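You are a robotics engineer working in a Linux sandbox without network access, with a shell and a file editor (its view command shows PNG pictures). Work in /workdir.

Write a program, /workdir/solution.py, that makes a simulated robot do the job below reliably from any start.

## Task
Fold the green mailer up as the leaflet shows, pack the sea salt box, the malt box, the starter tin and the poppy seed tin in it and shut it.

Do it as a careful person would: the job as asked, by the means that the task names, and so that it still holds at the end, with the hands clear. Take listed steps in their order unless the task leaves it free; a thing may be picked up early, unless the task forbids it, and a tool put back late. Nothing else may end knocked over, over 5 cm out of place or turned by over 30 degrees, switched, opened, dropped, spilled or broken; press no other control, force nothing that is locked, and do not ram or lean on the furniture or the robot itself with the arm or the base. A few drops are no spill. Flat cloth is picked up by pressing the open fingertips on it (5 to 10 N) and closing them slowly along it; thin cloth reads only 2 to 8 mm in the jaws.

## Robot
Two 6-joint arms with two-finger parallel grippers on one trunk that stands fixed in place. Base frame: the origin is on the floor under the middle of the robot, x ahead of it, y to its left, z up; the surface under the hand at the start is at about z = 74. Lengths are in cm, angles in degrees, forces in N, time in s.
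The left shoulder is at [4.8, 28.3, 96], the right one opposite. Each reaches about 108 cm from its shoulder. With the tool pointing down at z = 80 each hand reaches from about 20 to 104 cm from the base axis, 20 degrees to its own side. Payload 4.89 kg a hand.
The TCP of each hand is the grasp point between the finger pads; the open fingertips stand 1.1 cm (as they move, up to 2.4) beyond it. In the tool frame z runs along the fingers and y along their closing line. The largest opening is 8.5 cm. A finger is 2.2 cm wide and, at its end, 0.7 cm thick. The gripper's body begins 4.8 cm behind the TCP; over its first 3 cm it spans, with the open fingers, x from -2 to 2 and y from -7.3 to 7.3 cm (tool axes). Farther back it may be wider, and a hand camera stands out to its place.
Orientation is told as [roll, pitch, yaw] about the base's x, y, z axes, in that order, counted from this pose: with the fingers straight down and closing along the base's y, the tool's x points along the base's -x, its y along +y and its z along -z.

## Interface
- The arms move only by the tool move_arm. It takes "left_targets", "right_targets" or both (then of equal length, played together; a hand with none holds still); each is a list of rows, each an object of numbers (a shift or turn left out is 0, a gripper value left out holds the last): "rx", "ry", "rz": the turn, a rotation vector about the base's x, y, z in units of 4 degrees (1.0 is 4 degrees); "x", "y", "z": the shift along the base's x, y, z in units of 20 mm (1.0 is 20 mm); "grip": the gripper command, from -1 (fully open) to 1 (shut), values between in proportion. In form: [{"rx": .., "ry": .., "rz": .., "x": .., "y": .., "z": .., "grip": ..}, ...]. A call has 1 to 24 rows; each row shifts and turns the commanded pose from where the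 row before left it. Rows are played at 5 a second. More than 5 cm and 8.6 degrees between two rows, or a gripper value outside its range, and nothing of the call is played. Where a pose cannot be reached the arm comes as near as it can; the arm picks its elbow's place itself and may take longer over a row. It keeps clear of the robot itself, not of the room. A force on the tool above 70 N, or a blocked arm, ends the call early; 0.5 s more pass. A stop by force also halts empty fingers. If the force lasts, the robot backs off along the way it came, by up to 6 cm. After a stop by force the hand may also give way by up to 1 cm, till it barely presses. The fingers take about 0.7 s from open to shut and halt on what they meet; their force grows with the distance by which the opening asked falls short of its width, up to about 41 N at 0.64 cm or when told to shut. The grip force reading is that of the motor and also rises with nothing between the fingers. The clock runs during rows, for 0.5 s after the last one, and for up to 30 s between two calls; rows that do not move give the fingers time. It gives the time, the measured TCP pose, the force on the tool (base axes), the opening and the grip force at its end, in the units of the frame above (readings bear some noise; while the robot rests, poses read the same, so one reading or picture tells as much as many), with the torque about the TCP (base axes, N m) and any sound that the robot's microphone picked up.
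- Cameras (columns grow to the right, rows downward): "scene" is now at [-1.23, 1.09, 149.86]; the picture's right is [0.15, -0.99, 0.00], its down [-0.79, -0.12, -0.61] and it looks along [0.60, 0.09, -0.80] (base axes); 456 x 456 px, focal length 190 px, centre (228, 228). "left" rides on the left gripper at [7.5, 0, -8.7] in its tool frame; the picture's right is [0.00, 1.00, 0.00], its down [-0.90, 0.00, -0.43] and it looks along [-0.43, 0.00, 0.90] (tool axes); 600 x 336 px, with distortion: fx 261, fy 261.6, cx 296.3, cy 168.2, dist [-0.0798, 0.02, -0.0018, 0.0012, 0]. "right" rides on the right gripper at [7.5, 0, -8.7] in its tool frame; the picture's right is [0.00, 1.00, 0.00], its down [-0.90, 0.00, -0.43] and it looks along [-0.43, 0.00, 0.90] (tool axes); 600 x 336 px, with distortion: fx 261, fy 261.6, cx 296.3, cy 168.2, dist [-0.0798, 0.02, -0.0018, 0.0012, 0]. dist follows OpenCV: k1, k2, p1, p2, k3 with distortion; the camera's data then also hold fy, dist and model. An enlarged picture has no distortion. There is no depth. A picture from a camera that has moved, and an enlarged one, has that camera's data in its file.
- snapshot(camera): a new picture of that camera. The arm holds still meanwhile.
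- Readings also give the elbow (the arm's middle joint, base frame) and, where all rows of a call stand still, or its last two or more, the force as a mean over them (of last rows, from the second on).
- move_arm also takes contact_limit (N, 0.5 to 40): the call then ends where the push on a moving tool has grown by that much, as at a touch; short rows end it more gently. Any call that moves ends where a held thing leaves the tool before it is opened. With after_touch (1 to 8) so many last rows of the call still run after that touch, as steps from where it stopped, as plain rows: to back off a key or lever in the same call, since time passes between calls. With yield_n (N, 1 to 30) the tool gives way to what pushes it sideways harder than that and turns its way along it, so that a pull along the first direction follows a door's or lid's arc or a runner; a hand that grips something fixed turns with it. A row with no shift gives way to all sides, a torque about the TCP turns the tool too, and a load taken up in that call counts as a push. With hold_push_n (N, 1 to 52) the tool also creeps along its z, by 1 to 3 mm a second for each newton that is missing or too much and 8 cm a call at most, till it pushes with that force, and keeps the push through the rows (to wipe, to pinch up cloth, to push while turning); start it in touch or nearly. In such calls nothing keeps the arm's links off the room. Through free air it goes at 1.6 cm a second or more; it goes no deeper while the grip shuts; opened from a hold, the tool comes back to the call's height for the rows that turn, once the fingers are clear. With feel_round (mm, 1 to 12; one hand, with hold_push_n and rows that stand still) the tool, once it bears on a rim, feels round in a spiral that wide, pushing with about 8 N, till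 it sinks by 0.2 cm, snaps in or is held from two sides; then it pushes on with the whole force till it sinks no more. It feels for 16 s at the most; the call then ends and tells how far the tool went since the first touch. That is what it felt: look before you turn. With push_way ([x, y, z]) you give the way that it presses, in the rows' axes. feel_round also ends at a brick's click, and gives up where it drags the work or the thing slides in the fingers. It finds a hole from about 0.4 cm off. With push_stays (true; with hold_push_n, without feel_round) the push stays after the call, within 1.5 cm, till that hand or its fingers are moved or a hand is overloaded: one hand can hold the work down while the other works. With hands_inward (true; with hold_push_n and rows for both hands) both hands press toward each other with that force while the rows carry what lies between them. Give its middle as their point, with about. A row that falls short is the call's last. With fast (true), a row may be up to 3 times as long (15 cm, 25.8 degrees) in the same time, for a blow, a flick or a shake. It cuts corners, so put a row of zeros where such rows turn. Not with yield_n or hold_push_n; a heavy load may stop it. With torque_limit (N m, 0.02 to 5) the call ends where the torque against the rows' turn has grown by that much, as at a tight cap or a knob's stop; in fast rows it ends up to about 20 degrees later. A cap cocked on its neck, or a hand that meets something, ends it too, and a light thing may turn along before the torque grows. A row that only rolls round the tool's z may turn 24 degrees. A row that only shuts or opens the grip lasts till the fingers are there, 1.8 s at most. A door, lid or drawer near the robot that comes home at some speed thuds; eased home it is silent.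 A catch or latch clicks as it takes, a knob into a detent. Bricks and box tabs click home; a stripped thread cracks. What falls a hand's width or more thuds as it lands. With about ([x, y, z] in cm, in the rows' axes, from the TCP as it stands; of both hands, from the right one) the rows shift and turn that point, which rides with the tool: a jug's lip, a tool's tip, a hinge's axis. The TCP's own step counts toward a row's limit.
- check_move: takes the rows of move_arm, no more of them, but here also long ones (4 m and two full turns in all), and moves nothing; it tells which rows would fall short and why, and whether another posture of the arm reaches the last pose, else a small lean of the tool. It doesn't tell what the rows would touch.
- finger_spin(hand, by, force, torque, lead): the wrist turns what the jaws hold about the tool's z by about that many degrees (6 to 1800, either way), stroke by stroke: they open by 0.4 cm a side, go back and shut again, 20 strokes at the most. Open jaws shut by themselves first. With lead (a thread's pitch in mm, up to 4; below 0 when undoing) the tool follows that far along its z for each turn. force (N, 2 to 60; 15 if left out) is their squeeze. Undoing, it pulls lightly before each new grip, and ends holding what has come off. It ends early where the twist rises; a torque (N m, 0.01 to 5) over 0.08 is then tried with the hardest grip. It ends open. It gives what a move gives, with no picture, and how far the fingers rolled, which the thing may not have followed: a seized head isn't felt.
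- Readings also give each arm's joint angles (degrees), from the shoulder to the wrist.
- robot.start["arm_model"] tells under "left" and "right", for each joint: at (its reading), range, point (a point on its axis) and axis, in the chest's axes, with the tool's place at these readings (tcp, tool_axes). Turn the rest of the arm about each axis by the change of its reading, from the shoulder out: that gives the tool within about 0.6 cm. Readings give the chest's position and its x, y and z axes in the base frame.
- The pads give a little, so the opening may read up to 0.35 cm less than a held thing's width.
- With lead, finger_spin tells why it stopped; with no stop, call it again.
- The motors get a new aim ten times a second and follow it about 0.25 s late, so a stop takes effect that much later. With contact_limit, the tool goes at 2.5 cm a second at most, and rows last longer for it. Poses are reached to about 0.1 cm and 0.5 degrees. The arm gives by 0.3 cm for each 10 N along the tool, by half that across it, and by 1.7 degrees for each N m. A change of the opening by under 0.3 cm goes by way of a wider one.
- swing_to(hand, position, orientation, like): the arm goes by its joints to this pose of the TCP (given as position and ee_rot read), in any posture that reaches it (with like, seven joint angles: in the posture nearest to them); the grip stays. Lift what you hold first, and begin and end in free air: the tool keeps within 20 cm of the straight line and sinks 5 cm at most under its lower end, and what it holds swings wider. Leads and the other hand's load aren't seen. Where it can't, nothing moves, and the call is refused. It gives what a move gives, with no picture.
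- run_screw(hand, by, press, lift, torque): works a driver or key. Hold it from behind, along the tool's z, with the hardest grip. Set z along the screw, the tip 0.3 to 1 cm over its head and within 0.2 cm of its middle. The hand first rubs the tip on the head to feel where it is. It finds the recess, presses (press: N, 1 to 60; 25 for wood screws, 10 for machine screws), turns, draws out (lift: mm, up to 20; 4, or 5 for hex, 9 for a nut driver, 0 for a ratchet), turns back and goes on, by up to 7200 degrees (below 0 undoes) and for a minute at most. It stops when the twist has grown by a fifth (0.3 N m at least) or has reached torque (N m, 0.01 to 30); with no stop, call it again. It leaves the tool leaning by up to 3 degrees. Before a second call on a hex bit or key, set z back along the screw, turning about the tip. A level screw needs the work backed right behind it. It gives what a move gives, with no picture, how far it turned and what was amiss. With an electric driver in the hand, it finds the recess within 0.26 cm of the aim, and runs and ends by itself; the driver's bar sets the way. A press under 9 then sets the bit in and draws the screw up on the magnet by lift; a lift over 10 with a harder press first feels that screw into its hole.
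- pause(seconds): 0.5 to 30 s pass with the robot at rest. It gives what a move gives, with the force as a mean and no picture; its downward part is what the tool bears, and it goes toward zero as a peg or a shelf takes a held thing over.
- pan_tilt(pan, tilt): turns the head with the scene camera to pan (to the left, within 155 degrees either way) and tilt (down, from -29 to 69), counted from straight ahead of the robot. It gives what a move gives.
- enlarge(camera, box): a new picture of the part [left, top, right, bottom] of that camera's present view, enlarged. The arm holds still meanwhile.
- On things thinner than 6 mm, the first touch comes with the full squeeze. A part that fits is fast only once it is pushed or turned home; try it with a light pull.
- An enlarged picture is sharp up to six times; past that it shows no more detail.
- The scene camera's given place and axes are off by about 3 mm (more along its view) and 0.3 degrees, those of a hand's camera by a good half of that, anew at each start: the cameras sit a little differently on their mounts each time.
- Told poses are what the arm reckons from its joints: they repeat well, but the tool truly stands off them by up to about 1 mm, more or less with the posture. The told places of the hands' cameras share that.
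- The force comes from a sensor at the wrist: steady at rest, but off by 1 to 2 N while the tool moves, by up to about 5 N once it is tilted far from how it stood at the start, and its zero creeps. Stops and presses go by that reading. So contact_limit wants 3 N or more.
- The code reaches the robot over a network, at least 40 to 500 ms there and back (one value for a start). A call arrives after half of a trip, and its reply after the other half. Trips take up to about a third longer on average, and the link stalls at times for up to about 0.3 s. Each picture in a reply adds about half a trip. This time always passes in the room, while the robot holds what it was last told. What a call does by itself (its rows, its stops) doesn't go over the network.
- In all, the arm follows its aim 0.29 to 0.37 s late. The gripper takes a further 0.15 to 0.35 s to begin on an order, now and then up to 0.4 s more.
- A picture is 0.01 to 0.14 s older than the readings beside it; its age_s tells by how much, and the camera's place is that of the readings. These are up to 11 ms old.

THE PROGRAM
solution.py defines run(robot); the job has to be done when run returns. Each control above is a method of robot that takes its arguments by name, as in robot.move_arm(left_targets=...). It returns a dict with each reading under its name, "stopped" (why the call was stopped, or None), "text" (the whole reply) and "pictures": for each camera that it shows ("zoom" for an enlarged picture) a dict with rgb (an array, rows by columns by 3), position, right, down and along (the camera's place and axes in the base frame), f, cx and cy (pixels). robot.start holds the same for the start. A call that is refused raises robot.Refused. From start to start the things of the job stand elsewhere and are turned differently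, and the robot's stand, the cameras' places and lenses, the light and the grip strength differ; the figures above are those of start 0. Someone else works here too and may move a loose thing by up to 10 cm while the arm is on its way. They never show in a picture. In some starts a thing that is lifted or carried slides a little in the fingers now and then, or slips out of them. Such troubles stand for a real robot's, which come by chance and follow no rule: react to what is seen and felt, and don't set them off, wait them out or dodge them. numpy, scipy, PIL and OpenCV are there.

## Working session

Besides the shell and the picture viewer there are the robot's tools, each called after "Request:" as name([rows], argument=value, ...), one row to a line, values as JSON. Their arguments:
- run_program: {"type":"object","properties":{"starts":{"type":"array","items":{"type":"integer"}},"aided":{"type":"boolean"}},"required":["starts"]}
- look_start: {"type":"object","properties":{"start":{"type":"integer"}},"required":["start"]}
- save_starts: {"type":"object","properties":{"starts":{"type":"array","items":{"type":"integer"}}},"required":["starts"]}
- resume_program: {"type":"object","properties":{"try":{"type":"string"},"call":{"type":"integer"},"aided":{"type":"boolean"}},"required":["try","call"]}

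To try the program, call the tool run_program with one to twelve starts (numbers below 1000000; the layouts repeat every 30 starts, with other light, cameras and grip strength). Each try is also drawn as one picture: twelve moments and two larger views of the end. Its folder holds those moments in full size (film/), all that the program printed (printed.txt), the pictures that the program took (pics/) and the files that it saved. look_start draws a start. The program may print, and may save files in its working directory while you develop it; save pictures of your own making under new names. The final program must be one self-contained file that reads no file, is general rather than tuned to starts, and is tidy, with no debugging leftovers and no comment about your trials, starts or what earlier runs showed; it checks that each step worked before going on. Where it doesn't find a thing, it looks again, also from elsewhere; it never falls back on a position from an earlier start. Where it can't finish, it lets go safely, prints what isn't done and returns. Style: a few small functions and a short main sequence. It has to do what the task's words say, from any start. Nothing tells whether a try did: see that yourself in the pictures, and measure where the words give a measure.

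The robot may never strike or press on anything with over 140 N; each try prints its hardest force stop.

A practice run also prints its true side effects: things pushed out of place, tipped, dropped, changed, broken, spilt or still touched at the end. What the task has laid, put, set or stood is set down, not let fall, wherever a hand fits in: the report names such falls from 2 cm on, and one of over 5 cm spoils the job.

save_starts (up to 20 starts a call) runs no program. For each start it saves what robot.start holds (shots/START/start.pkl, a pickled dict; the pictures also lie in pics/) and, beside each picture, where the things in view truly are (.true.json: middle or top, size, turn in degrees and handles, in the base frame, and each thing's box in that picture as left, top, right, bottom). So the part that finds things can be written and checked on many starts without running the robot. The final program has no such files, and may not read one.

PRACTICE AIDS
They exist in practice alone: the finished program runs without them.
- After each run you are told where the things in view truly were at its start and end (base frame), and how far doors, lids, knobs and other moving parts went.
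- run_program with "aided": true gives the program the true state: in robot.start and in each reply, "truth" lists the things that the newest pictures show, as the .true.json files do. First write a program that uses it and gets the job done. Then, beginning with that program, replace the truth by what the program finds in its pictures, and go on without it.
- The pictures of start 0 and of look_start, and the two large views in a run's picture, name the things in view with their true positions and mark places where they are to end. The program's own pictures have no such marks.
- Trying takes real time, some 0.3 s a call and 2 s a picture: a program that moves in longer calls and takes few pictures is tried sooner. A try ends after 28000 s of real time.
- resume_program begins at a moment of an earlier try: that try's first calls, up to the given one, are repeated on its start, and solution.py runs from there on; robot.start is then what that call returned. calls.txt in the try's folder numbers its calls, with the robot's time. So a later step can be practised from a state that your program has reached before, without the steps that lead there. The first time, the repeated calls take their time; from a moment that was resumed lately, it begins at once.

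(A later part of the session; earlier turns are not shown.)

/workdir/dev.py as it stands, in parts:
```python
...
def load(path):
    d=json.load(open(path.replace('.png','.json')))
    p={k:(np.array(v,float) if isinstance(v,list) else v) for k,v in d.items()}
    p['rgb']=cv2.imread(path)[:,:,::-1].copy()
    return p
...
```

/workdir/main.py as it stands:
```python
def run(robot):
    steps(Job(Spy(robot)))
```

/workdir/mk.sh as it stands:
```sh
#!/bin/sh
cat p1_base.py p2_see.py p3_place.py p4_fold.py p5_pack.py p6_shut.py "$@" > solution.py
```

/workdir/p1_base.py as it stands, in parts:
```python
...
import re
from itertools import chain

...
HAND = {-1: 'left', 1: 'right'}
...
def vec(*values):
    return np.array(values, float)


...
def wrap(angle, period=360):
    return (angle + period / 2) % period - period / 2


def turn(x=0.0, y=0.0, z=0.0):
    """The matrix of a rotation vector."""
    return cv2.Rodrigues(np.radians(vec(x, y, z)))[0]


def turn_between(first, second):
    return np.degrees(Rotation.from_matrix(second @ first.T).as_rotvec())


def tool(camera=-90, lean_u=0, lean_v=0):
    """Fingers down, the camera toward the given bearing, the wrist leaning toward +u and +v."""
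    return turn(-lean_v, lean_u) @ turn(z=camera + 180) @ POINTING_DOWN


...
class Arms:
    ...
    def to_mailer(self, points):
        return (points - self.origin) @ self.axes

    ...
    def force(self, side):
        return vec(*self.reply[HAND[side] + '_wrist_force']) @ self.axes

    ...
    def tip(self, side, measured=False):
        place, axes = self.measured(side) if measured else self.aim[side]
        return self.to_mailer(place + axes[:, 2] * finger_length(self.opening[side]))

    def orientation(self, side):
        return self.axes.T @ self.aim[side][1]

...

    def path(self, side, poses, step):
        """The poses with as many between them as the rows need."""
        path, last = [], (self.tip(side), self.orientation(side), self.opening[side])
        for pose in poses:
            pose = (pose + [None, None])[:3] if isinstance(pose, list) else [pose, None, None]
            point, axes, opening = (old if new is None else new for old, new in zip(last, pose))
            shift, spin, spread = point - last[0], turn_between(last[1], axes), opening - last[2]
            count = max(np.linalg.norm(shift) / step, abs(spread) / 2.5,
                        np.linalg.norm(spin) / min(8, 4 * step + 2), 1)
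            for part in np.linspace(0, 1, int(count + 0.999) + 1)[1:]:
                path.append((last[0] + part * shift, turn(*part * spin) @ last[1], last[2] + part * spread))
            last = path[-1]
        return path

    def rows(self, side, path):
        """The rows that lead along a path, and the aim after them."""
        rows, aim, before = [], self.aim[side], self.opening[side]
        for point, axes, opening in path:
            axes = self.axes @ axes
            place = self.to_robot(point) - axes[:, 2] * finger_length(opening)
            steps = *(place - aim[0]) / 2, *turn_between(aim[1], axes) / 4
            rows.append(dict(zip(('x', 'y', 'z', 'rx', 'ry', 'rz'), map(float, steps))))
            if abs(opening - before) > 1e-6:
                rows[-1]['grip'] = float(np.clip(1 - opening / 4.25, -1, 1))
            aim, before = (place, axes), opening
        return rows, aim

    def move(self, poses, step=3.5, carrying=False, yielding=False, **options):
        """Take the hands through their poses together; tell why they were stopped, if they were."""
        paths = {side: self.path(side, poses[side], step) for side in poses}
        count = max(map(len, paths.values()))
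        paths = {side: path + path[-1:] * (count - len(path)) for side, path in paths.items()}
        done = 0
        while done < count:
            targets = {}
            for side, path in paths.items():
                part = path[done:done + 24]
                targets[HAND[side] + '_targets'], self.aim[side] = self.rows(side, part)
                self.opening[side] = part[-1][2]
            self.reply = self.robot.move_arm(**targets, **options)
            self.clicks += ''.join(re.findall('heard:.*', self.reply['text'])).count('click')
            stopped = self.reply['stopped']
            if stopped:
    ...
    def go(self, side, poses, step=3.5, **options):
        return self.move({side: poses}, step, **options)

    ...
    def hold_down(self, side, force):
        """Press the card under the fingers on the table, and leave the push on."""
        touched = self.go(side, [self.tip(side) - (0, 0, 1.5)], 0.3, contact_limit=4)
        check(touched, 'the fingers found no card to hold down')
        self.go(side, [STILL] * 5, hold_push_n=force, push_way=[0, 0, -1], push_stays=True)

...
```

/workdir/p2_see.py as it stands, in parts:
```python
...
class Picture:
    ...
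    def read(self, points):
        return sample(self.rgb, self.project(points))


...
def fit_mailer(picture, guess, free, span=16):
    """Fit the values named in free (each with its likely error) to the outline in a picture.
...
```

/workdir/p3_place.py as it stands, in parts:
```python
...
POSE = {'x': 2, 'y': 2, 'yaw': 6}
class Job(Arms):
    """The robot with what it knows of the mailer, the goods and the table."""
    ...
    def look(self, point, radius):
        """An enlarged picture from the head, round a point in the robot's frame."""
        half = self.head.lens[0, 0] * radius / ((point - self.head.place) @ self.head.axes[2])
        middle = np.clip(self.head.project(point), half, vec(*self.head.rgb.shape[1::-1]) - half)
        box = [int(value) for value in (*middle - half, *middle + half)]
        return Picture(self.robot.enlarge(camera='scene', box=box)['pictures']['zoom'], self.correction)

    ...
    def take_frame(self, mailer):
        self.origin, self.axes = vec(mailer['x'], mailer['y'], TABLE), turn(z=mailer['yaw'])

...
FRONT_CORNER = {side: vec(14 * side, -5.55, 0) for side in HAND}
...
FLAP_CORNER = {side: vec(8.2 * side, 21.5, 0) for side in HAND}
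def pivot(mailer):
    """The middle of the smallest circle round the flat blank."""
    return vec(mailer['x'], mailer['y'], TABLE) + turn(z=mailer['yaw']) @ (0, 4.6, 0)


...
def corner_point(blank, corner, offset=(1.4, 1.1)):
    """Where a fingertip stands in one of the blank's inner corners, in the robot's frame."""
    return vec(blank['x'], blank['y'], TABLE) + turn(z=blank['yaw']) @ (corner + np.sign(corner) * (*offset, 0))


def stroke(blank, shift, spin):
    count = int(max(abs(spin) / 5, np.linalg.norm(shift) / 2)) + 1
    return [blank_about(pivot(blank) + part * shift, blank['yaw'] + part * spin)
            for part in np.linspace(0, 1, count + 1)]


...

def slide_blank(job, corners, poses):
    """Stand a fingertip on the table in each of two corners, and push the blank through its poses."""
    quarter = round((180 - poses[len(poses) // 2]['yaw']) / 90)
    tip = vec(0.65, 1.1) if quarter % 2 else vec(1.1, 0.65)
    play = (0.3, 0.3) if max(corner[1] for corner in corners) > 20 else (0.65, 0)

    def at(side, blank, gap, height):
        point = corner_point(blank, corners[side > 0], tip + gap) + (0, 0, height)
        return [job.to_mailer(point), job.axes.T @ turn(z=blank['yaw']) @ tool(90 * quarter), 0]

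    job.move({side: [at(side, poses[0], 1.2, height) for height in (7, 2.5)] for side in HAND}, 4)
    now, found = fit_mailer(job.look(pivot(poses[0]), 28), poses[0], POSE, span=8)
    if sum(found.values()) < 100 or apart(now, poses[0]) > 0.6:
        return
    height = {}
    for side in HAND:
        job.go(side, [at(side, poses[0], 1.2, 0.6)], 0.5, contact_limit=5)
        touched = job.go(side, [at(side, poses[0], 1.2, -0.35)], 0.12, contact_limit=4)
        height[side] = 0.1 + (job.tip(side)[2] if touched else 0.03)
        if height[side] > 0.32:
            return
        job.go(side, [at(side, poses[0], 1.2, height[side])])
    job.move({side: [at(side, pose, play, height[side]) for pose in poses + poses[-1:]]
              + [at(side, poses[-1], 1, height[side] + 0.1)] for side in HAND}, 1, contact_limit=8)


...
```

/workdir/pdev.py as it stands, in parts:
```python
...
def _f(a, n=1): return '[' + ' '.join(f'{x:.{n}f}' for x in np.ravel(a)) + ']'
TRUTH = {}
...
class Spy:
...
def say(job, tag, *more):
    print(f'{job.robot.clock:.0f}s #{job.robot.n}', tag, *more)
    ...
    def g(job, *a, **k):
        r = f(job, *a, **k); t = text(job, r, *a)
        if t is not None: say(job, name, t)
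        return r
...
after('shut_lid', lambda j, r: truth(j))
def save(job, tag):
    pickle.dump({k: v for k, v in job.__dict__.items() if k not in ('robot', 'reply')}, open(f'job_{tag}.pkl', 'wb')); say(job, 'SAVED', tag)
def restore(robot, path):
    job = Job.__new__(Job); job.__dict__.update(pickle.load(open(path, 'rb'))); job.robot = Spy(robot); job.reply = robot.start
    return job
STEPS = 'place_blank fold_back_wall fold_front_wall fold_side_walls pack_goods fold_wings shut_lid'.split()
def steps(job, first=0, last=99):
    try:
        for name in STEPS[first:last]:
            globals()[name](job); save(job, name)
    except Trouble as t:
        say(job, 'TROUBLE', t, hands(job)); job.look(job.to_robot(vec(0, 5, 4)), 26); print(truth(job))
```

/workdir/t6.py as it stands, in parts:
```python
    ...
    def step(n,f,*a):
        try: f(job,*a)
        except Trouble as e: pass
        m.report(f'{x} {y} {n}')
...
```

Request:
run_program(starts=[0,7], aided=true)

```text
start 0: the program crashed; ended at 235 s after 129 calls; force stops 0; side effects: none; picture: runs/057_start0/film.png
truly, at the start (base frame, cm): green mailer middle [77.4, -2.9, 74.1], turned -37.0 degrees; sea salt box middle [69.2, 24.1, 74.9], turned -160.0 degrees; green mailer inside top [77.6, -2.6, 74.3], turned -37.0 degrees; malt box middle [67.5, -29.8, 74.9], turned 172.0 degrees; starter tin middle [86.3, 27.5, 74.9], turned 69.0 degrees; poppy seed tin middle [83.0, -29.1, 74.9], turned 25.0 degrees; green mailer left inner wall middle [62.1, 8.6, 74.1], turned to 0.0 degrees (shut 90.0, open 0.0); green mailer left wall top middle [64.7, 6.6, 74.1], turned to -0.0 degrees (shut 90.0, open 0.0); green mailer left back ear middle [73.3, 10.6, 74.1], turned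 to 0.0 degrees (shut 90.0, open 0.0); green mailer left outer wall middle [67.5, 4.5, 74.1], turned to -0.0 degrees (shut 90.0, open 0.0); blue handle middle [70.9, 46.0, 77.0], turned 0.0 degrees; green mailer left lid wing middle [79.1, 16.8, 74.1], turned to 0.0 degrees (shut 90.0, open 0.0); blue t-shirt middle [74.7, -63.5, 76.2], its own corners (two of the hem, then the upper outer ends) [[79.8, -61.2, 74.3], [74.3, -64.1, 74.2], [71.5, -57.3, 74.1], [79.1, -75.0, 74.1]], the middle of its top edge [70.2, -67.0, 74.2], 22% lying open; green mailer left front ear middle [63.3, -2.7, 74.1], turned to -0.0 degrees (shut 90.0, open 0.0); green mailer right front ear middle [81.5, -16.3, 74.1], turned to -0.0 degrees (shut 90.0, open 0.0); red handle middle [80.9, 45.0, 77.0], turned 0.0 degrees
truly, at the end (base frame, cm): green mailer middle [66.9, -3.5, 74.2], turned -90.0 degrees; sea salt box middle [69.3, 27.9, 74.9], turned -180.0 degrees; green mailer inside top [67.3, -3.5, 74.3], turned -90.0 degrees; malt box middle [88.6, -37.0, 74.9], turned -180.0 degrees; starter tin middle [86.3, 27.5, 74.9], turned 69.0 degrees; poppy seed tin middle [83.0, -29.1, 74.9], turned 25.0 degrees; blue handle middle [70.9, 46.0, 77.0], turned 0.0 degrees; yellow handle middle [69.9, 54.5, 77.0], turned 0.0 degrees; red handle middle [80.9, 45.0, 77.0], turned 0.0 degrees; green handle middle [79.9, 53.5, 77.0], turned 0.0 degrees; blue t-shirt middle [74.7, -63.5, 76.2], its own corners (two of the hem, then the upper outer ends) [[79.8, -61.2, 74.3], [74.3, -64.1, 74.2], [71.5, -57.3, 74.1], [79.1, -75.0, 74.1]], the middle of its top edge [70.2, -67.0, 74.2], 22% lying open; green mailer right inner wall middle [66.9, -22.6, 74.2], turned to 0.0 degrees (shut 90.0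, open 0.0); green mailer right wall top middle [66.9, -19.3, 74.2], turned to 0.2 degrees (shut 90.0, open 0.0); green mailer right front ear middle [58.6, -14.9, 74.2], turned to 0.0 degrees (shut 90.0, open 0.0); green mailer right outer wall middle [66.9, -15.9, 74.1], turned to -0.0 degrees (shut 90.0, open 0.0); green mailer left inner wall middle [66.9, 15.6, 74.2], turned to 0.0 degrees (shut 90.0, open 0.0)
truly, parts that move: green mailer left inner wall turns from 90 (shut) to 0 (open) degrees: 0 at the start, 0 to 0 on the way, 0 at the end; green mailer left wall top turns from 90 (shut) to 0 (open) degrees: -0 at the start, -0 to 0.1 on the way, 0.1 at the end; green mailer left back ear turns from 90 (shut) to 0 (open) degrees: 0 at the start, 0 to 0 on the way, 0 at the end; green mailer left outer wall turns from 90 (shut) to 0 (open) degrees: -0 at the start, -0 to -0 on the way, -0 at the end; green mailer left lid wing turns from 90 (shut) to 0 (open) degrees: 0 at the start, 0 to 0.2 on the way, 0.2 at the end; green mailer left front ear turns from 90 (shut) to 0 (open) degrees: -0 at the start, -0 to -0 on the way, 0 at the end; green mailer right front ear turns from 90 (shut) to 0 (open) degrees: -0 at the start, -0 to -0 on the way, 0 at the end; green mailer back wall turns from 90 (shut) to 0 (open) degrees: -0 at the start, -0 to -0 on the way, 0 at the end
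23s #11 calibrate edge [59.90 0.12] corr [0.63 -0.22 0.00]
26s #15 choose_goal [66.9 -4.0 -89.9] from [77.5 -2.9 -36.6] err [0.04 0.15] 0.4 | malt[68 -30]m0.09 e[0.3 -0.1] popp[84 -29]m0.18 e[0.7 -0.2] sea [70 24]m0.06 e[0.3 -0.0] star[87 28]m0.16 e[0.7 0.1]
42s #25 pick_up [-98.1 18.0 3.8] w3.78 malt[67 -30]m0.10 e[0.0 -0.0]
52s #29 put_down True [33.0 21.5 0.6]
76s #42 slide_blank [-8 22 14 -6] from [77.5 -2.9 -36.6] to [65.9 -3.0 -89.9] l[-21.8 19.1 0.3] F[2 -0 3] w0.0 r[14.7 13.4 0.3] F[0 -2 4] w0.0 STOPPED
99s #55 slide_blank [-8 22 14 -6] from [76.2 -3.6 -44.9] to [65.6 -3.5 -89.9] l[-21.5 19.8 0.3] F[1 1 3] w0.0 r[15.5 12.2 0.2] F[0 -2 2] w0.0 STOPPED
124s #68 slide_blank [-8 22 14 -6] from [75.7 -3.8 -48.5] to [65.6 -3.6 -89.9] l[-20.6 20.7 0.1] F[0 1 1] w0.0 r[16.0 10.8 0.2] F[0 -0 3] w0.0 STOPPED
148s #81 slide_blank [-8 22 14 -6] from [75.1 -4.1 -53.0] to [65.7 -4.0 -89.9] l[-18.8 21.2 0.2] F[2 -0 3] w0.0 r[16.6 8.3 0.3] F[-0 -2 4] w0.0 STOPPED
177s #94 slide_blank [-14 -6 14 6] from [74.1 -4.6 -57.2] to [73.3 -4.0 -89.9] l[-15.6 -1.2 0.2] F[-0 0 -0] w0.0 r[15.6 14.1 0.2] F[-0 -1 0] w0.0 None
202s #107 slide_blank [-14 6 14 6] from [73.5 -3.3 -89.5] to [66.9 -4.0 -89.9] l[-15.6 7.6 0.2] F[-0 0 0] w0.0 r[15.7 7.6 0.2] F[-1 -0 -0] w0.0 None
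223s #121 pick_up [-70.1 8.0 3.8] w3.78 sea [69 24]m0.04 e[0.3 0.1]
230s #125 put_down True [-32.0 2.7 0.6]
233s #129 place_blank [67.0 -3.6 -89.8] err [0.07 0.11] 0.2 | 
Traceback (most recent call last):
  File "solution.py", line 1345, in run
    steps(Job(Spy(robot)))
    ~~~~~^^^^^^^^^^^^^^^^^
  File "solution.py", line 1341, in steps
    globals()[name](job); save(job, name)
                          ~~~~^^^^^^^^^^^
  File "solution.py", line 1333, in save
    pickle.dump({k: v for k, v in job.__dict__.items() if k not in ('robot', 'reply')}, open(f'job_{tag}.pkl', 'wb')); say(job, 'SAVED', tag)
    ~~~~~~~~~~~^^^^^^^^^^^^^^^^^^^^^^^^^^^^^^^^^^^^^^^^^^^^^^^^^^^^^^^^^^^^^^^^^^^^^^^^^^^^^^^^^^^^^^^^^^^^^^^^^^^^^^
_pickle.PicklingError: Can't pickle <class '<run_path>.Picture'>: import of module '<run_path>' failed

start 7: the program crashed; ended at 141 s after 79 calls; force stops 0; side effects: none; picture: runs/057_start7/film.png
truly, at the start (base frame, cm): green mailer middle [78.5, 11.4, 74.1], turned -117.0 degrees; sea salt box middle [91.3, 43.8, 74.9], turned -17.0 degrees; green mailer inside top [78.8, 11.3, 74.3], turned -117.0 degrees; malt box middle [67.2, -19.8, 74.9], turned 90.0 degrees; starter tin middle [76.7, 36.1, 74.9], turned -172.0 degrees; poppy seed tin middle [76.6, -14.9, 74.9], turned 115.0 degrees; green mailer left front ear middle [76.1, 25.3, 74.1], turned to -0.0 degrees (shut 90.0, open 0.0); green mailer front wall middle [70.9, 15.2, 74.1], turned to 0.0 degrees (shut 90.0, open 0.0); green mailer right front ear middle [66.0, 5.0, 74.1], turned to -0.0 degrees (shut 90.0, open 0.0); blue handle middle [70.9, 56.0, 77.0], turned 0.0 degrees; green mailer left outer wall middle [84.0, 22.5, 74.1], turned to -0.0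 degrees (shut 90.0, open 0.0); green mailer left wall top middle [85.5, 25.6, 74.1], turned to 0.0 degrees (shut 90.0, open 0.0); green mailer left inner wall middle [87.0, 28.5, 74.1], turned to 0.0 degrees (shut 90.0, open 0.0); green mailer right inner wall middle [69.9, -5.7, 74.1], turned to 0.0 degrees (shut 90.0, open 0.0); green mailer right wall top middle [71.4, -2.7, 74.1], turned to 0.0 degrees (shut 90.0, open 0.0); green mailer right outer wall middle [72.9, 0.3, 74.1], turned to -0.0 degrees (shut 90.0, open 0.0)
truly, at the end (base frame, cm): green mailer middle [67.4, 0.6, 74.2], turned -89.0 degrees; sea salt box middle [91.3, 43.8, 74.9], turned -17.0 degrees; green mailer inside top [67.8, 0.6, 74.3], turned -89.0 degrees; malt box middle [82.5, -27.1, 74.9], turned 0.0 degrees; starter tin middle [76.7, 36.1, 74.9], turned -172.0 degrees; poppy seed tin middle [65.1, -28.0, 74.9], turned 116.0 degrees; blue handle middle [70.9, 56.0, 77.0], turned 0.0 degrees; blue t-shirt middle [74.7, -53.5, 76.2], its own corners (two of the hem, then the upper outer ends) [[79.8, -51.2, 74.3], [74.3, -54.1, 74.2], [71.5, -47.3, 74.1], [79.1, -65.0, 74.1]], the middle of its top edge [70.2, -57.0, 74.2], 22% lying open; yellow handle middle [69.9, 64.5, 77.0], turned 0.0 degrees; red handle middle [80.9, 55.0, 77.0], turned 0.0 degrees; green mailer left inner wall middle [67.2, 19.7, 74.2], turned to -0.0 degrees (shut 90.0, open 0.0); green mailer right inner wall middle [67.6, -18.5, 74.2], turned to 0.0 degrees (shut 90.0, open 0.0); green mailer left wall top middle [67.2, 16.4, 74.2], turned to 0.1 degrees (shut 90.0, open 0.0); green mailer right wall top middle [67.6, -15.2, 74.1], turned to 0.0 degrees (shut 90.0, open 0.0); green mailer left front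 ear middle [59.0, 11.9, 74.2], turned to 0.0 degrees (shut 90.0, open 0.0); green mailer left outer wall middle [67.3, 13.0, 74.2], turned to 0.0 degrees (shut 90.0, open 0.0)
truly, parts that move: green mailer left front ear turns from 90 (shut) to 0 (open) degrees: -0 at the start, -0 to -0 on the way, 0 at the end; green mailer front wall turns from 90 (shut) to 0 (open) degrees: 0 at the start, 0 to 0 on the way, 0 at the end; green mailer right front ear turns from 90 (shut) to 0 (open) degrees: -0 at the start, -0 to -0 on the way, 0 at the end; green mailer left outer wall turns from 90 (shut) to 0 (open) degrees: -0 at the start, -0 to -0 on the way, 0 at the end; green mailer left wall top turns from 90 (shut) to 0 (open) degrees: 0 at the start, 0 to 0.1 on the way, 0.1 at the end; green mailer left inner wall turns from 90 (shut) to 0 (open) degrees: 0 at the start, 0 to 0 on the way, -0 at the end; green mailer right inner wall turns from 90 (shut) to 0 (open) degrees: 0 at the start, 0 to 0 on the way, 0 at the end; green mailer right wall top turns from 90 (shut) to 0 (open) degrees: 0 at the start, 0 to 0 on the way, 0 at the end
21s #11 calibrate edge [60.20 0.12] corr [0.48 -0.51 0.00]
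24s #15 choose_goal [67.2 0.0 -89.9] from [78.6 11.4 -116.3] err [-0.00 0.06] 0.7 | malt[68 -20]m0.09 e[0.3 -0.0] popp[77 -15]m0.20 e[0.7 -0.0] sea [91 44]m0.08 e[-0.1 -0.2] star[77 36]m0.16 e[0.3 -0.1]
48s #27 pick_up [-0.1 8.0 3.8] w3.80 malt[67 -20]m0.07 e[0.0 0.2]
58s #31 put_down True [27.0 15.2 0.6]
77s #45 pick_up [-90.1 8.0 4.9] w4.85 popp[77 -15]m0.11 e[0.4 -0.0]
86s #49 put_down True [28.0 -1.8 0.6]
110s #62 slide_blank [-14 6 14 -6] from [78.6 11.4 -116.3] to [78.1 7.5 -89.9] l[-23.2 18.5 0.1] F[0 -0 1] w0.0 r[8.2 3.3 0.2] F[-1 1 -0] w0.0 None
137s #75 slide_blank [-14 6 14 6] from [78.0 8.4 -90.6] to [67.2 0.0 -89.9] l[-15.7 7.7 0.2] F[-0 -0 0] w0.0 r[15.7 7.5 0.2] F[-1 -0 -1] w0.0 None
140s #79 place_blank [67.6 0.6 -89.0] err [0.03 0.19] 0.0 | 
Traceback (most recent call last):
  File "solution.py", line 1345, in run
    steps(Job(Spy(robot)))
    ~~~~~^^^^^^^^^^^^^^^^^
  File "solution.py", line 1341, in steps
    globals()[name](job); save(job, name)
                          ~~~~^^^^^^^^^^^
  File "solution.py", line 1333, in save
    pickle.dump({k: v for k, v in job.__dict__.items() if k not in ('robot', 'reply')}, open(f'job_{tag}.pkl', 'wb')); say(job, 'SAVED', tag)
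    ~~~~~~~~~~~^^^^^^^^^^^^^^^^^^^^^^^^^^^^^^^^^^^^^^^^^^^^^^^^^^^^^^^^^^^^^^^^^^^^^^^^^^^^^^^^^^^^^^^^^^^^^^^^^^^^^^
_pickle.PicklingError: Can't pickle <class '<run_path>.Picture'>: import of module '<run_path>' failed
```

```bash
cd /workdir && python - <<'E'
s=open('p1_base.py').read()
a=s.index('    def path(self'); b=s.index('    def rows(self')
s=s[:a]+'''    def paths(self, poses, step):
        """Each hand's poses with as many between them as the rows need; the hands keep in step."""
        paths = {side: [(self.tip(side), self.orientation(side), self.opening[side])] for side in poses}
        for targets in zip_longest(*poses.values()):
            legs, count = [], 1
            for path, pose in zip(paths.values(), targets):
                pose = (pose + [None, None])[:3] if isinstance(pose, list) else [pose, None, None]
                point, axes, opening = (old if new is None else new for old, new in zip(path[-1], pose))
                shift, spin, spread = point - path[-1][0], turn_between(path[-1][1], axes), opening - path[-1][2]
                legs.append((*path[-1], shift, spin, spread))
                count = max(count, np.linalg.norm(shift) / step, abs(spread) / 2.5,
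                            np.linalg.norm(spin) / min(8, 4 * step + 2))
            for path, (point, axes, opening, shift, spin, spread) in zip(paths.values(), legs):
                path += [(point + part * shift, turn(*part * spin) @ axes, opening + part * spread)
                         for part in np.linspace(0, 1, int(count + 0.999) + 1)[1:]]
        return {side: path[1:] for side, path in paths.items()}

'''+s[b:]
s=s.replace('''        paths = {side: self.path(side, poses[side], step) for side in poses}
        count = max(map(len, paths.values()))
        paths = {side: path + path[-1:] * (count - len(path)) for side, path in paths.items()}
        done = 0
        while done < count:
''','''        paths, done = self.paths(poses, step), 0
        while done < max(map(len, paths.values())):
''').replace('from itertools import chain','from itertools import chain, zip_longest')
open('p1_base.py','w').write(s)
s=open('pdev.py').read()
a=s.index('def save(job'); b=s.index('STEPS =')
s=s[:a]+'''def save(job, tag):
    d = {k: v for k, v in job.__dict__.items() if k not in ('robot', 'reply')}
    d['head'] = job.head.__dict__; d['goods'] = {n: g.__dict__ for n, g in job.goods.items()}
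    pickle.dump(d, open(f'job_{tag}.pkl', 'wb')); say(job, 'SAVED', tag)
def restore(robot, path):
    def obj(c, d): o = c.__new__(c); o.__dict__.update(d); return o
    job = obj(Job, pickle.load(open(path, 'rb'))); job.robot = Spy(robot); job.reply = robot.start
    job.head = obj(Picture, job.head); job.goods = {n: obj(Good, g) for n, g in job.goods.items()}
    return job
'''+s[b:]
open('pdev.py','w').write(s)
E
python t6.py; ./mk.sh pdev.py main.py && python -c "import solution"
```

```text
60 -10 shut ['right: j5 20..90']
60 -5 shut ['right: j5 24..90']
65 -10 raise ['right: elbow 28']
65 -10 shut ['right: j5 21..90']
65 -5 raise ['right: elbow 26']
65 0 raise ['right: elbow 22']
65 1 raise ['left: elbow 23']
65 6 raise ['left: elbow 27']
```

Request:
run_program(starts=[0,7], aided=true)

```text
start 0: the program ran to its end; ended at 203 s after 109 calls; force stops 0; side effects: kit box is still touched; kit box flap is still touched; picture: runs/058_start0/film.png
truly, at the start (base frame, cm): green mailer middle [77.4, -2.9, 74.1], turned -37.0 degrees; sea salt box middle [69.2, 24.1, 74.9], turned -160.0 degrees; green mailer inside top [77.6, -2.6, 74.3], turned -37.0 degrees; malt box middle [67.5, -29.8, 74.9], turned 172.0 degrees; starter tin middle [86.3, 27.5, 74.9], turned 69.0 degrees; poppy seed tin middle [83.0, -29.1, 74.9], turned 25.0 degrees; green mailer left inner wall middle [62.1, 8.6, 74.1], turned to 0.0 degrees (shut 90.0, open 0.0); green mailer left wall top middle [64.7, 6.6, 74.1], turned to -0.0 degrees (shut 90.0, open 0.0); green mailer left back ear middle [73.3, 10.6, 74.1], turned to 0.0 degrees (shut 90.0, open 0.0); green mailer left outer wall middle [67.5, 4.5, 74.1], turned to -0.0 degrees (shut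 90.0, open 0.0); blue handle middle [70.9, 46.0, 77.0], turned 0.0 degrees; green mailer left lid wing middle [79.1, 16.8, 74.1], turned to 0.0 degrees (shut 90.0, open 0.0); blue t-shirt middle [74.7, -63.5, 76.2], its own corners (two of the hem, then the upper outer ends) [[79.8, -61.2, 74.3], [74.3, -64.1, 74.2], [71.5, -57.3, 74.1], [79.1, -75.0, 74.1]], the middle of its top edge [70.2, -67.0, 74.2], 22% lying open; green mailer left front ear middle [63.3, -2.7, 74.1], turned to -0.0 degrees (shut 90.0, open 0.0); green mailer right front ear middle [81.5, -16.3, 74.1], turned to -0.0 degrees (shut 90.0, open 0.0); red handle middle [80.9, 45.0, 77.0], turned 0.0 degrees
truly, at the end (base frame, cm): green mailer middle [66.9, -3.1, 74.6], turned -88.0 degrees; sea salt box middle [69.3, 28.1, 74.9], turned -180.0 degrees; malt box middle [88.6, -37.0, 74.9], turned 180.0 degrees; starter tin middle [86.3, 27.5, 74.9], turned 69.0 degrees; poppy seed tin middle [83.0, -29.1, 74.9], turned 25.0 degrees; green mailer right lid wing middle [83.9, -12.9, 77.2], turned to 0.0 degrees (shut 90.0, open 0.0); green mailer front wall middle [58.5, -3.5, 74.1], turned to 1.2 degrees (shut 90.0, open 0.0); green mailer tuck flap middle [91.1, -2.1, 79.1], turned to 0.1 degrees (shut 90.0, open 0.0); green mailer back wall middle [75.3, -2.8, 75.4], turned to 6.2 degrees (shut 90.0, open 0.0); green mailer lid middle [83.4, -2.4, 77.2], turned to 4.3 degrees (shut 90.0, open 0.0); green mailer left outer wall middle [66.4, 9.2, 74.5], turned to -0.1 degrees (shut 90.0, open 0.0); green mailer right outer wall middle [67.5, -15.5, 74.6], turned to -0.0 degrees (shut 90.0, open 0.0); green mailer left back ear middle [74.7, 8.6, 75.4], turned to -0.0 degrees (shut 90.0,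 open 0.0); green mailer right front ear middle [59.1, -14.9, 74.1], turned to 0.0 degrees (shut 90.0, open 0.0); green mailer left wall top middle [66.3, 12.6, 74.5], turned to 0.0 degrees (shut 90.0, open 0.0); green mailer right back ear middle [75.7, -14.2, 75.4], turned to 0.0 degrees (shut 90.0, open 0.0)
truly, parts that move: green mailer left inner wall turns from 90 (shut) to 0 (open) degrees: 0 at the start, 0 to 0 on the way, 0 at the end; green mailer left wall top turns from 90 (shut) to 0 (open) degrees: -0 at the start, -0 to 0.1 on the way, 0 at the end; green mailer left back ear turns from 90 (shut) to 0 (open) degrees: 0 at the start, 0 to 0 on the way, -0 at the end; green mailer left outer wall turns from 90 (shut) to 0 (open) degrees: -0 at the start, -0.1 to -0 on the way, -0.1 at the end; green mailer left lid wing turns from 90 (shut) to 0 (open) degrees: 0 at the start, 0 to 0.1 on the way, 0.1 at the end; green mailer left front ear turns from 90 (shut) to 0 (open) degrees: -0 at the start, -0 to -0 on the way, 0 at the end; green mailer right front ear turns from 90 (shut) to 0 (open) degrees: -0 at the start, -0 to -0 on the way, 0 at the end; green mailer back wall turns from 90 (shut) to 0 (open) degrees: -0 at the start, -0.4 to 6.2 on the way, 6.2 at the end
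23s #11 calibrate edge [59.90 0.00] corr [0.63 -0.20 0.00]
26s #15 choose_goal [66.9 -4.0 -90.0] from [77.5 -2.9 -36.6] err [0.02 0.15] 0.4 | malt[68 -30]m0.10 e[0.3 -0.1] popp[84 -29]m0.18 e[0.7 -0.2] sea [70 24]m0.06 e[0.4 0.0] star[87 28]m0.16 e[0.7 0.2]
42s #25 pick_up [-98.0 18.0 3.8] w3.78 malt[67 -30]m0.10 e[0.0 -0.1]
52s #29 put_down True [33.0 21.6 0.6]
77s #42 slide_blank [-8 22 14 -6] from [77.5 -2.9 -36.7] to [65.9 -3.0 -90.0] l[-21.5 19.3 0.2] F[0 1 1] w0.0 r[15.4 8.6 0.3] F[0 -2 4] w0.0 STOPPED
102s #55 slide_blank [-8 22 14 -6] from [74.3 -3.5 -51.3] to [65.8 -3.3 -90.0] l[-19.3 20.6 0.2] F[0 0 0] w0.0 r[16.0 5.6 0.3] F[1 -3 5] w0.0 STOPPED
130s #68 slide_blank [-14 -6 14 6] from [72.7 -3.8 -59.6] to [72.0 -3.6 -90.0] l[-16.2 -2.4 0.2] F[0 1 0] w0.0 r[15.2 12.7 0.2] F[-0 -0 0] w0.0 None
155s #81 slide_blank [-14 6 14 6] from [72.4 -2.8 -89.1] to [66.9 -4.0 -90.0] l[-15.7 7.6 0.3] F[-0 -0 1] w0.0 r[15.7 7.6 0.1] F[-1 -1 0] w0.0 None
177s #95 pick_up [-70.0 8.0 3.8] w3.78 sea [70 24]m0.04 e[0.3 0.0]
184s #99 put_down True [-32.0 2.6 0.6]
187s #103 place_blank [67.2 -3.4 -89.0] err [0.02 0.14] 0.0 | 
187s #103 SAVED place_blank
202s #108 TROUBLE the fingers found no card to hold down l[-0.9 -0.5 1.3] F[0 0 3] w8.0 r[5.8 23.6 2.4] F[-2 -0 2] w0.0
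err [0.32 0.33] -1.0 | BW=6 LID=4

start 7: the program ran to its end; ended at 149 s after 84 calls; force stops 0; side effects: kit box is still touched; kit box flap is still touched; picture: runs/058_start7/film.png
truly, at the start (base frame, cm): green mailer middle [78.5, 11.4, 74.1], turned -117.0 degrees; sea salt box middle [91.3, 43.8, 74.9], turned -17.0 degrees; green mailer inside top [78.8, 11.3, 74.3], turned -117.0 degrees; malt box middle [67.2, -19.8, 74.9], turned 90.0 degrees; starter tin middle [76.7, 36.1, 74.9], turned -172.0 degrees; poppy seed tin middle [76.6, -14.9, 74.9], turned 115.0 degrees; green mailer left front ear middle [76.1, 25.3, 74.1], turned to -0.0 degrees (shut 90.0, open 0.0); green mailer front wall middle [70.9, 15.2, 74.1], turned to 0.0 degrees (shut 90.0, open 0.0); green mailer right front ear middle [66.0, 5.0, 74.1], turned to -0.0 degrees (shut 90.0, open 0.0); blue handle middle [70.9, 56.0, 77.0], turned 0.0 degrees; green mailer left outer wall middle [84.0, 22.5, 74.1], turned to -0.0 degrees (shut 90.0, open 0.0); green mailer left wall top middle [85.5, 25.6, 74.1], turned to 0.0 degrees (shut 90.0, open 0.0); green mailer left inner wall middle [87.0, 28.5, 74.1], turned to 0.0 degrees (shut 90.0, open 0.0); green mailer right inner wall middle [69.9, -5.7, 74.1], turned to 0.0 degrees (shut 90.0, open 0.0); green mailer right wall top middle [71.4, -2.7, 74.1], turned to 0.0 degrees (shut 90.0, open 0.0); green mailer right outer wall middle [72.9, 0.3, 74.1], turned to -0.0 degrees (shut 90.0, open 0.0)
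truly, at the end (base frame, cm): green mailer middle [67.1, 0.6, 74.5], turned -90.0 degrees; sea salt box middle [91.3, 43.8, 74.9], turned -17.0 degrees; green mailer inside top [67.5, 0.6, 74.7], turned -90.0 degrees; malt box middle [81.8, -27.1, 74.9], turned 180.0 degrees; starter tin middle [76.7, 36.1, 74.9], turned -172.0 degrees; green mailer left lid wing middle [83.6, 11.0, 77.4], turned to 0.0 degrees (shut 90.0, open 0.0); green mailer front wall middle [58.7, 0.6, 74.1], turned to 1.8 degrees (shut 90.0, open 0.0); green mailer tuck flap middle [91.2, 0.5, 79.4], turned to 0.0 degrees (shut 90.0, open 0.0); green mailer back wall middle [75.5, 0.5, 75.4], turned to 6.9 degrees (shut 90.0, open 0.0); green mailer lid middle [83.6, 0.5, 77.4], turned to 4.8 degrees (shut 90.0, open 0.0); green mailer right outer wall middle [67.1, -11.8, 74.5], turned to 0.0 degrees (shut 90.0, open 0.0); green mailer right front ear middle [58.8, -10.8, 74.1], turned to 0.0 degrees (shut 90.0, open 0.0); green mailer left outer wall middle [67.2, 13.0, 74.5], turned to -0.0 degrees (shut 90.0, open 0.0); green mailer right back ear middle [75.3, -10.8, 75.4], turned to 0.0 degrees (shut 90.0, open 0.0); green mailer left front ear middle [58.9, 12.0, 74.1], turned to 0.0 degrees (shut 90.0, open 0.0); green mailer right wall top middle [67.1, -15.2, 74.5], turned to -0.0 degrees (shut 90.0, open 0.0)
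truly, parts that move: green mailer left front ear turns from 90 (shut) to 0 (open) degrees: -0 at the start, -0 to -0 on the way, 0 at the end; green mailer front wall turns from 90 (shut) to 0 (open) degrees: 0 at the start, -2.9 to 1.8 on the way, 1.8 at the end; green mailer right front ear turns from 90 (shut) to 0 (open) degrees: -0 at the start, -0 to -0 on the way, 0 at the end; green mailer left outer wall turns from 90 (shut) to 0 (open) degrees: -0 at the start, -0 to -0 on the way, -0 at the end; green mailer left wall top turns from 90 (shut) to 0 (open) degrees: 0 at the start, 0 to 0.1 on the way, 0.1 at the end; green mailer left inner wall turns from 90 (shut) to 0 (open) degrees: 0 at the start, 0 to 0 on the way, -0 at the end; green mailer right inner wall turns from 90 (shut) to 0 (open) degrees: 0 at the start, 0 to 0.1 on the way, 0.1 at the end; green mailer right wall top turns from 90 (shut) to 0 (open) degrees: 0 at the start, 0 to 0.1 on the way, -0 at the end
22s #11 calibrate edge [60.10 -0.12] corr [0.46 -0.54 0.00]
24s #15 choose_goal [67.1 0.0 -90.1] from [78.5 11.4 -116.3] err [0.03 0.04] 0.7 | malt[68 -20]m0.09 e[0.3 -0.1] popp[77 -15]m0.20 e[0.7 -0.1] sea [91 44]m0.08 e[-0.2 -0.2] star[77 36]m0.16 e[0.3 -0.1]
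42s #26 pick_up [-179.9 8.0 3.8] w3.80 malt[67 -20]m0.08 e[0.1 -0.1]
53s #30 put_down True [27.0 15.0 0.6]
71s #44 pick_up [-84.9 8.0 4.9] w4.88 popp[77 -15]m0.12 e[0.4 -0.0]
81s #48 put_down True [28.0 -2.0 0.6]
104s #61 slide_blank [-14 6 14 -6] from [78.5 11.4 -116.3] to [78.1 7.5 -90.1] l[-23.1 18.6 0.2] F[1 -0 1] w0.0 r[8.1 3.3 0.2] F[-0 0 -0] w0.0 None
131s #74 slide_blank [-14 6 14 6] from [77.9 8.4 -90.8] to [67.1 0.0 -90.1] l[-15.7 7.6 0.2] F[0 0 1] w0.0 r[15.6 7.6 0.2] F[-1 -0 -0] w0.0 None
134s #78 place_blank [67.4 0.6 -88.9] err [0.07 0.19] 0.1 | 
134s #78 SAVED place_blank
148s #83 TROUBLE the fingers found no card to hold down l[-5.8 23.6 2.5] F[-2 0 2] w0.0 r[1.0 -0.5 1.3] F[-1 -1 4] w8.1
err [-0.03 0.29] 1.1 | BW=7 FW=2 LID=5
```

```bash
cd /workdir && python - <<'E'
s=open('p1_base.py').read()
s=s.replace("[self.tip(side) - (0, 0, 1.5)], 0.3, contact_limit=4)","[self.tip(side) - (0, 0, 2.6)], 0.3, contact_limit=4)")
open('p1_base.py','w').write(s)
E
sed -n 27,36p runs/058_start0/calls.txt | tr '\n' ';'
cat > main.py <<'E'
def run(robot):
    job = Job(Spy(robot)); job.edge = vec(59.9,0); job.take_frame({'x':66.9,'y':-4,'yaw':-90}); job.correction=(np.eye(3),vec(0.63,-0.2,0))
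    A={'x':77.5,'y':-2.9,'z':74,'yaw':-37}; B={'x':69,'y':-3,'z':74,'yaw':-77}; now=A
    corners=(FLAP_CORNER[-1],FRONT_CORNER[1])
    for quarter,dz in ((3,0.02),(2,0.1),(2,0.02),(3,0.1)):
      for goal in (B,A):
        tip = vec(0.65, 1.1) if quarter % 2 else vec(1.1, 0.65)
        def at(side, blank, gap, height):
            point = corner_point(blank, corners[side > 0], tip + gap) + (0, 0, height)
            return [job.to_mailer(point), job.axes.T @ turn(z=blank['yaw']) @ tool(90 * quarter), 0]
        job.move({s:[job.tip(s)*(1,1,0)+(0,0,6)] for s in HAND})
        start,_=fit_mailer(job.look(pivot(now),28),now,POSE,span=24)
        poses=stroke(start,pivot(goal)-pivot(start),goal['yaw']-start['yaw'])
        job.move({side: [at(side, poses[0], 1.2, height) for height in (6, 0.6)] for side in HAND}, 4)
        height={}
        for side in HAND:
            touched = job.go(side, [at(side, poses[0], 1.2, -0.35)], 0.12, contact_limit=4)
            height[side] = dz + job.tip(side)[2]
            job.go(side, [at(side, poses[0], 1.2, height[side])])
        o=''
        for part in (poses[:3],poses[3:6],poses[6:]):
            if not part: break
            st=job.move({side: [at(side, pose, 0.3, height[side]) for pose in part] for side in HAND}, 1, contact_limit=12)
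            o+=' | '+' '.join(f"{job.tip(s,True)[2]:.2f}{_f(job.force(s),0)}" for s in HAND)+(' STOP' if st else '')
            if st: break
        job.look(pivot(goal),26); m=TRUTH['green mailer']; now={'x':m['centre'][0],'y':m['centre'][1],'z':74,'yaw':m['yaw']}
        print(quarter,dz,_f(list(height.values()),2),_f([now[k]-goal[k] for k in POSE]),o)
E
./mk.sh pdev.py main.py
```

```text
27 48.7 s move_arm;28 50.4 s move_arm;29 51.9 s move_arm;30 54.9 s move_arm;31 55.1 s enlarge;32 56.2 s enlarge;33 56.7 s enlarge;34 60.6 s move_arm;35 60.9 s enlarge;36 62.8 s move_arm;
```

Request:
resume_program(try="058_start0", call=31, aided=true)

```text
start 0: the program ran to its end; ended at 237 s after 89 calls; force stops 0; side effects: kit box left dust is still touched; kit box right side is still touched; picture: runs/059_start0/film.png
truly, at the start (base frame, cm): green mailer middle [77.4, -2.9, 74.1], turned -37.0 degrees; sea salt box middle [69.2, 24.1, 74.9], turned -160.0 degrees; green mailer inside top [77.6, -2.6, 74.3], turned -37.0 degrees; malt box middle [67.5, -29.8, 74.9], turned 172.0 degrees; starter tin middle [86.3, 27.5, 74.9], turned 69.0 degrees; poppy seed tin middle [83.0, -29.1, 74.9], turned 25.0 degrees; green mailer left inner wall middle [62.1, 8.6, 74.1], turned to 0.0 degrees (shut 90.0, open 0.0); green mailer left wall top middle [64.7, 6.6, 74.1], turned to -0.0 degrees (shut 90.0, open 0.0); green mailer left back ear middle [73.3, 10.6, 74.1], turned to 0.0 degrees (shut 90.0, open 0.0); green mailer left outer wall middle [67.5, 4.5, 74.1], turned to -0.0 degrees (shut 90.0, open 0.0); blue handle middle [70.9, 46.0, 77.0], turned 0.0 degrees; green mailer left lid wing middle [79.1, 16.8, 74.1], turned to 0.0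 degrees (shut 90.0, open 0.0); blue t-shirt middle [74.7, -63.5, 76.2], its own corners (two of the hem, then the upper outer ends) [[79.8, -61.2, 74.3], [74.3, -64.1, 74.2], [71.5, -57.3, 74.1], [79.1, -75.0, 74.1]], the middle of its top edge [70.2, -67.0, 74.2], 22% lying open; green mailer left front ear middle [63.3, -2.7, 74.1], turned to -0.0 degrees (shut 90.0, open 0.0); green mailer right front ear middle [81.5, -16.3, 74.1], turned to -0.0 degrees (shut 90.0, open 0.0); red handle middle [80.9, 45.0, 77.0], turned 0.0 degrees
truly, at the end (base frame, cm): green mailer middle [78.5, -2.9, 74.2], turned -41.0 degrees; sea salt box middle [69.2, 24.1, 74.9], turned -160.0 degrees; green mailer inside top [78.8, -2.6, 74.3], turned -41.0 degrees; starter tin middle [86.3, 27.5, 74.9], turned 69.0 degrees; poppy seed tin middle [83.0, -29.1, 74.9], turned 25.0 degrees; green mailer right front ear middle [81.6, -16.6, 74.2], turned to -0.0 degrees (shut 90.0, open 0.0); green mailer left lid wing middle [81.6, 16.6, 74.2], turned to -0.0 degrees (shut 90.0, open 0.0); green mailer right wall top middle [90.4, -13.2, 74.2], turned to 0.4 degrees (shut 90.0, open 0.0); green mailer right outer wall middle [87.9, -11.0, 74.2], turned to -0.0 degrees (shut 90.0, open 0.0); green mailer right inner wall middle [92.9, -15.4, 74.2], turned to 0.0 degrees (shut 90.0, open 0.0); green mailer tuck flap middle [94.7, 15.8, 74.2], turned to 0.1 degrees (shut 90.0, open 0.0); green mailer lid middle [89.5, 9.8, 74.2], turned to -0.0 degrees (shut 90.0, open 0.0); green mailer left back ear middle [75.4, 10.9, 74.2], turned to 0.1 degrees (shut 90.0, open 0.0); green mailer front wall middle [73.0, -9.2, 74.2], turned to 0.1 degrees (shut 90.0, open 0.0); green mailer right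 back ear middle [92.5, -4.0, 74.2], turned to 0.0 degrees (shut 90.0, open 0.0); green mailer back wall middle [84.0, 3.5, 74.2], turned to 0.0 degrees (shut 90.0, open 0.0)
truly, parts that move: green mailer left inner wall turns from 90 (shut) to 0 (open) degrees: 0 at the start, 0 to 0 on the way, 0 at the end; green mailer left wall top turns from 90 (shut) to 0 (open) degrees: -0 at the start, -0 to -0 on the way, -0 at the end; green mailer left back ear turns from 90 (shut) to 0 (open) degrees: 0 at the start, 0 to 0.1 on the way, 0.1 at the end; green mailer left outer wall turns from 90 (shut) to 0 (open) degrees: -0 at the start, -0 to -0 on the way, -0 at the end; green mailer left lid wing turns from 90 (shut) to 0 (open) degrees: 0 at the start, 0 to 0.1 on the way, -0 at the end; green mailer left front ear turns from 90 (shut) to 0 (open) degrees: -0 at the start, -0 to -0 on the way, -0 at the end; green mailer right front ear turns from 90 (shut) to 0 (open) degrees: -0 at the start, -0.1 to -0 on the way, -0 at the end; green mailer back wall turns from 90 (shut) to 0 (open) degrees: -0 at the start, -0 to -0 on the way, 0 at the end
3 0.02 [0.04 0.00] [1.3 -0.9 4.0]  | 0.03[0 0 0] 0.22[-1 2 5] | 0.10[-0 -0 1] 0.24[-1 3 7] | 0.05[-1 1 0] 0.26[1 3 8]
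3 0.02 [0.03 0.02] [0.9 0.1 -4.0]  | 0.09[-0 0 0] 0.01[0 -1 0] | 0.00[0 -0 1] -0.02[-0 -1 1] | 0.02[1 0 1] -0.02[0 -1 1]
2 0.1 [0.13 0.08] [0.7 0.0 1.0]  | 0.07[-0 -0 0] 0.05[-0 0 0] | 0.01[-0 1 0] 0.09[-1 -0 0] | 0.03[0 0 0] 0.08[0 -0 0]
2 0.1 [0.11 0.10] [0.2 0.6 -4.0]  | 0.15[0 1 1] 0.03[-1 -1 0] | 0.23[2 0 4] 0.07[-0 -1 0] | 0.26[0 0 5] 0.09[-0 -1 0]
2 0.02 [0.05 -0.02] [0.7 0.0 1.0]  | 0.08[-0 0 0] 0.03[-0 -0 0] | 0.07[-0 0 -0] 0.04[-0 0 0] | 0.05[-0 0 0] -0.01[-1 -0 0]
2 0.02 [0.03 0.01] [0.6 0.3 -3.0]  | 0.01[0 0 0] -0.01[-0 -0 -1] | 0.07[0 0 -0] 0.02[-0 -1 0] | 0.02[0 0 0] 0.01[-0 -0 0]
3 0.1 [0.13 0.08] [2.2 -0.7 5.0]  | 0.15[-0 0 0] 0.24[-1 1 5] | 0.29[-3 1 4] 0.26[-1 1 5] | 0.28[-2 -0 7] 0.28[0 3 6]
3 0.1 [0.13 0.08] [1.0 0.0 -4.0]  | 0.11[-0 0 0] 0.08[-0 -1 0] | 0.11[-0 0 -0] 0.12[0 -1 1] | 0.12[-1 1 0] 0.10[-0 -1 0]
```

```bash
cd /workdir && python - <<'E'
s=open('p3_place.py').read()
a=s.index('def slide_blank'); b=s.index('    def at(side, blank')
s=s[:a]+'''def slide_blank(job, corners, poses):
    """Stand a fingertip on the table in each of two corners, and push the blank through its poses.

    The fingers push with their narrow sides, as their backs tend to climb on the card.
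    """
    (u, v, _), at_flap = corners[0], max(corner[1] for corner in corners) > 20
    across = at_flap and u * v * (poses[-1]['yaw'] - poses[0]['yaw']) > 0
    tip, camera = (vec(1.1, 0.65), 0) if across else (vec(0.65, 1.1), 90)
    camera += 180 * (abs(wrap(poses[len(poses) // 2]['yaw'] + camera)) < 90)
    play = (0.3, 0.3) if at_flap else (0.65, 0)

'''+s[b:]
s=s.replace("@ tool(90 * quarter), 0]","@ tool(camera), 0]")
s=s.replace("height[side] = 0.1 + (job.tip(side)[2] if touched else 0.03)\n        if height[side] > 0.32:","height[side] = 0.04 + (job.tip(side)[2] if touched else 0.05)\n        if height[side] > 0.26:")
s=s.replace("for side in HAND}, 1, contact_limit=8)","for side in HAND}, 1, contact_limit=12)")
open('p3_place.py','w').write(s)
E
cat > main.py <<'E'
def run(robot):
    steps(Job(Spy(robot)))
E
./mk.sh pdev.py main.py && python -c "import solution"
```

```text
(no output)
```

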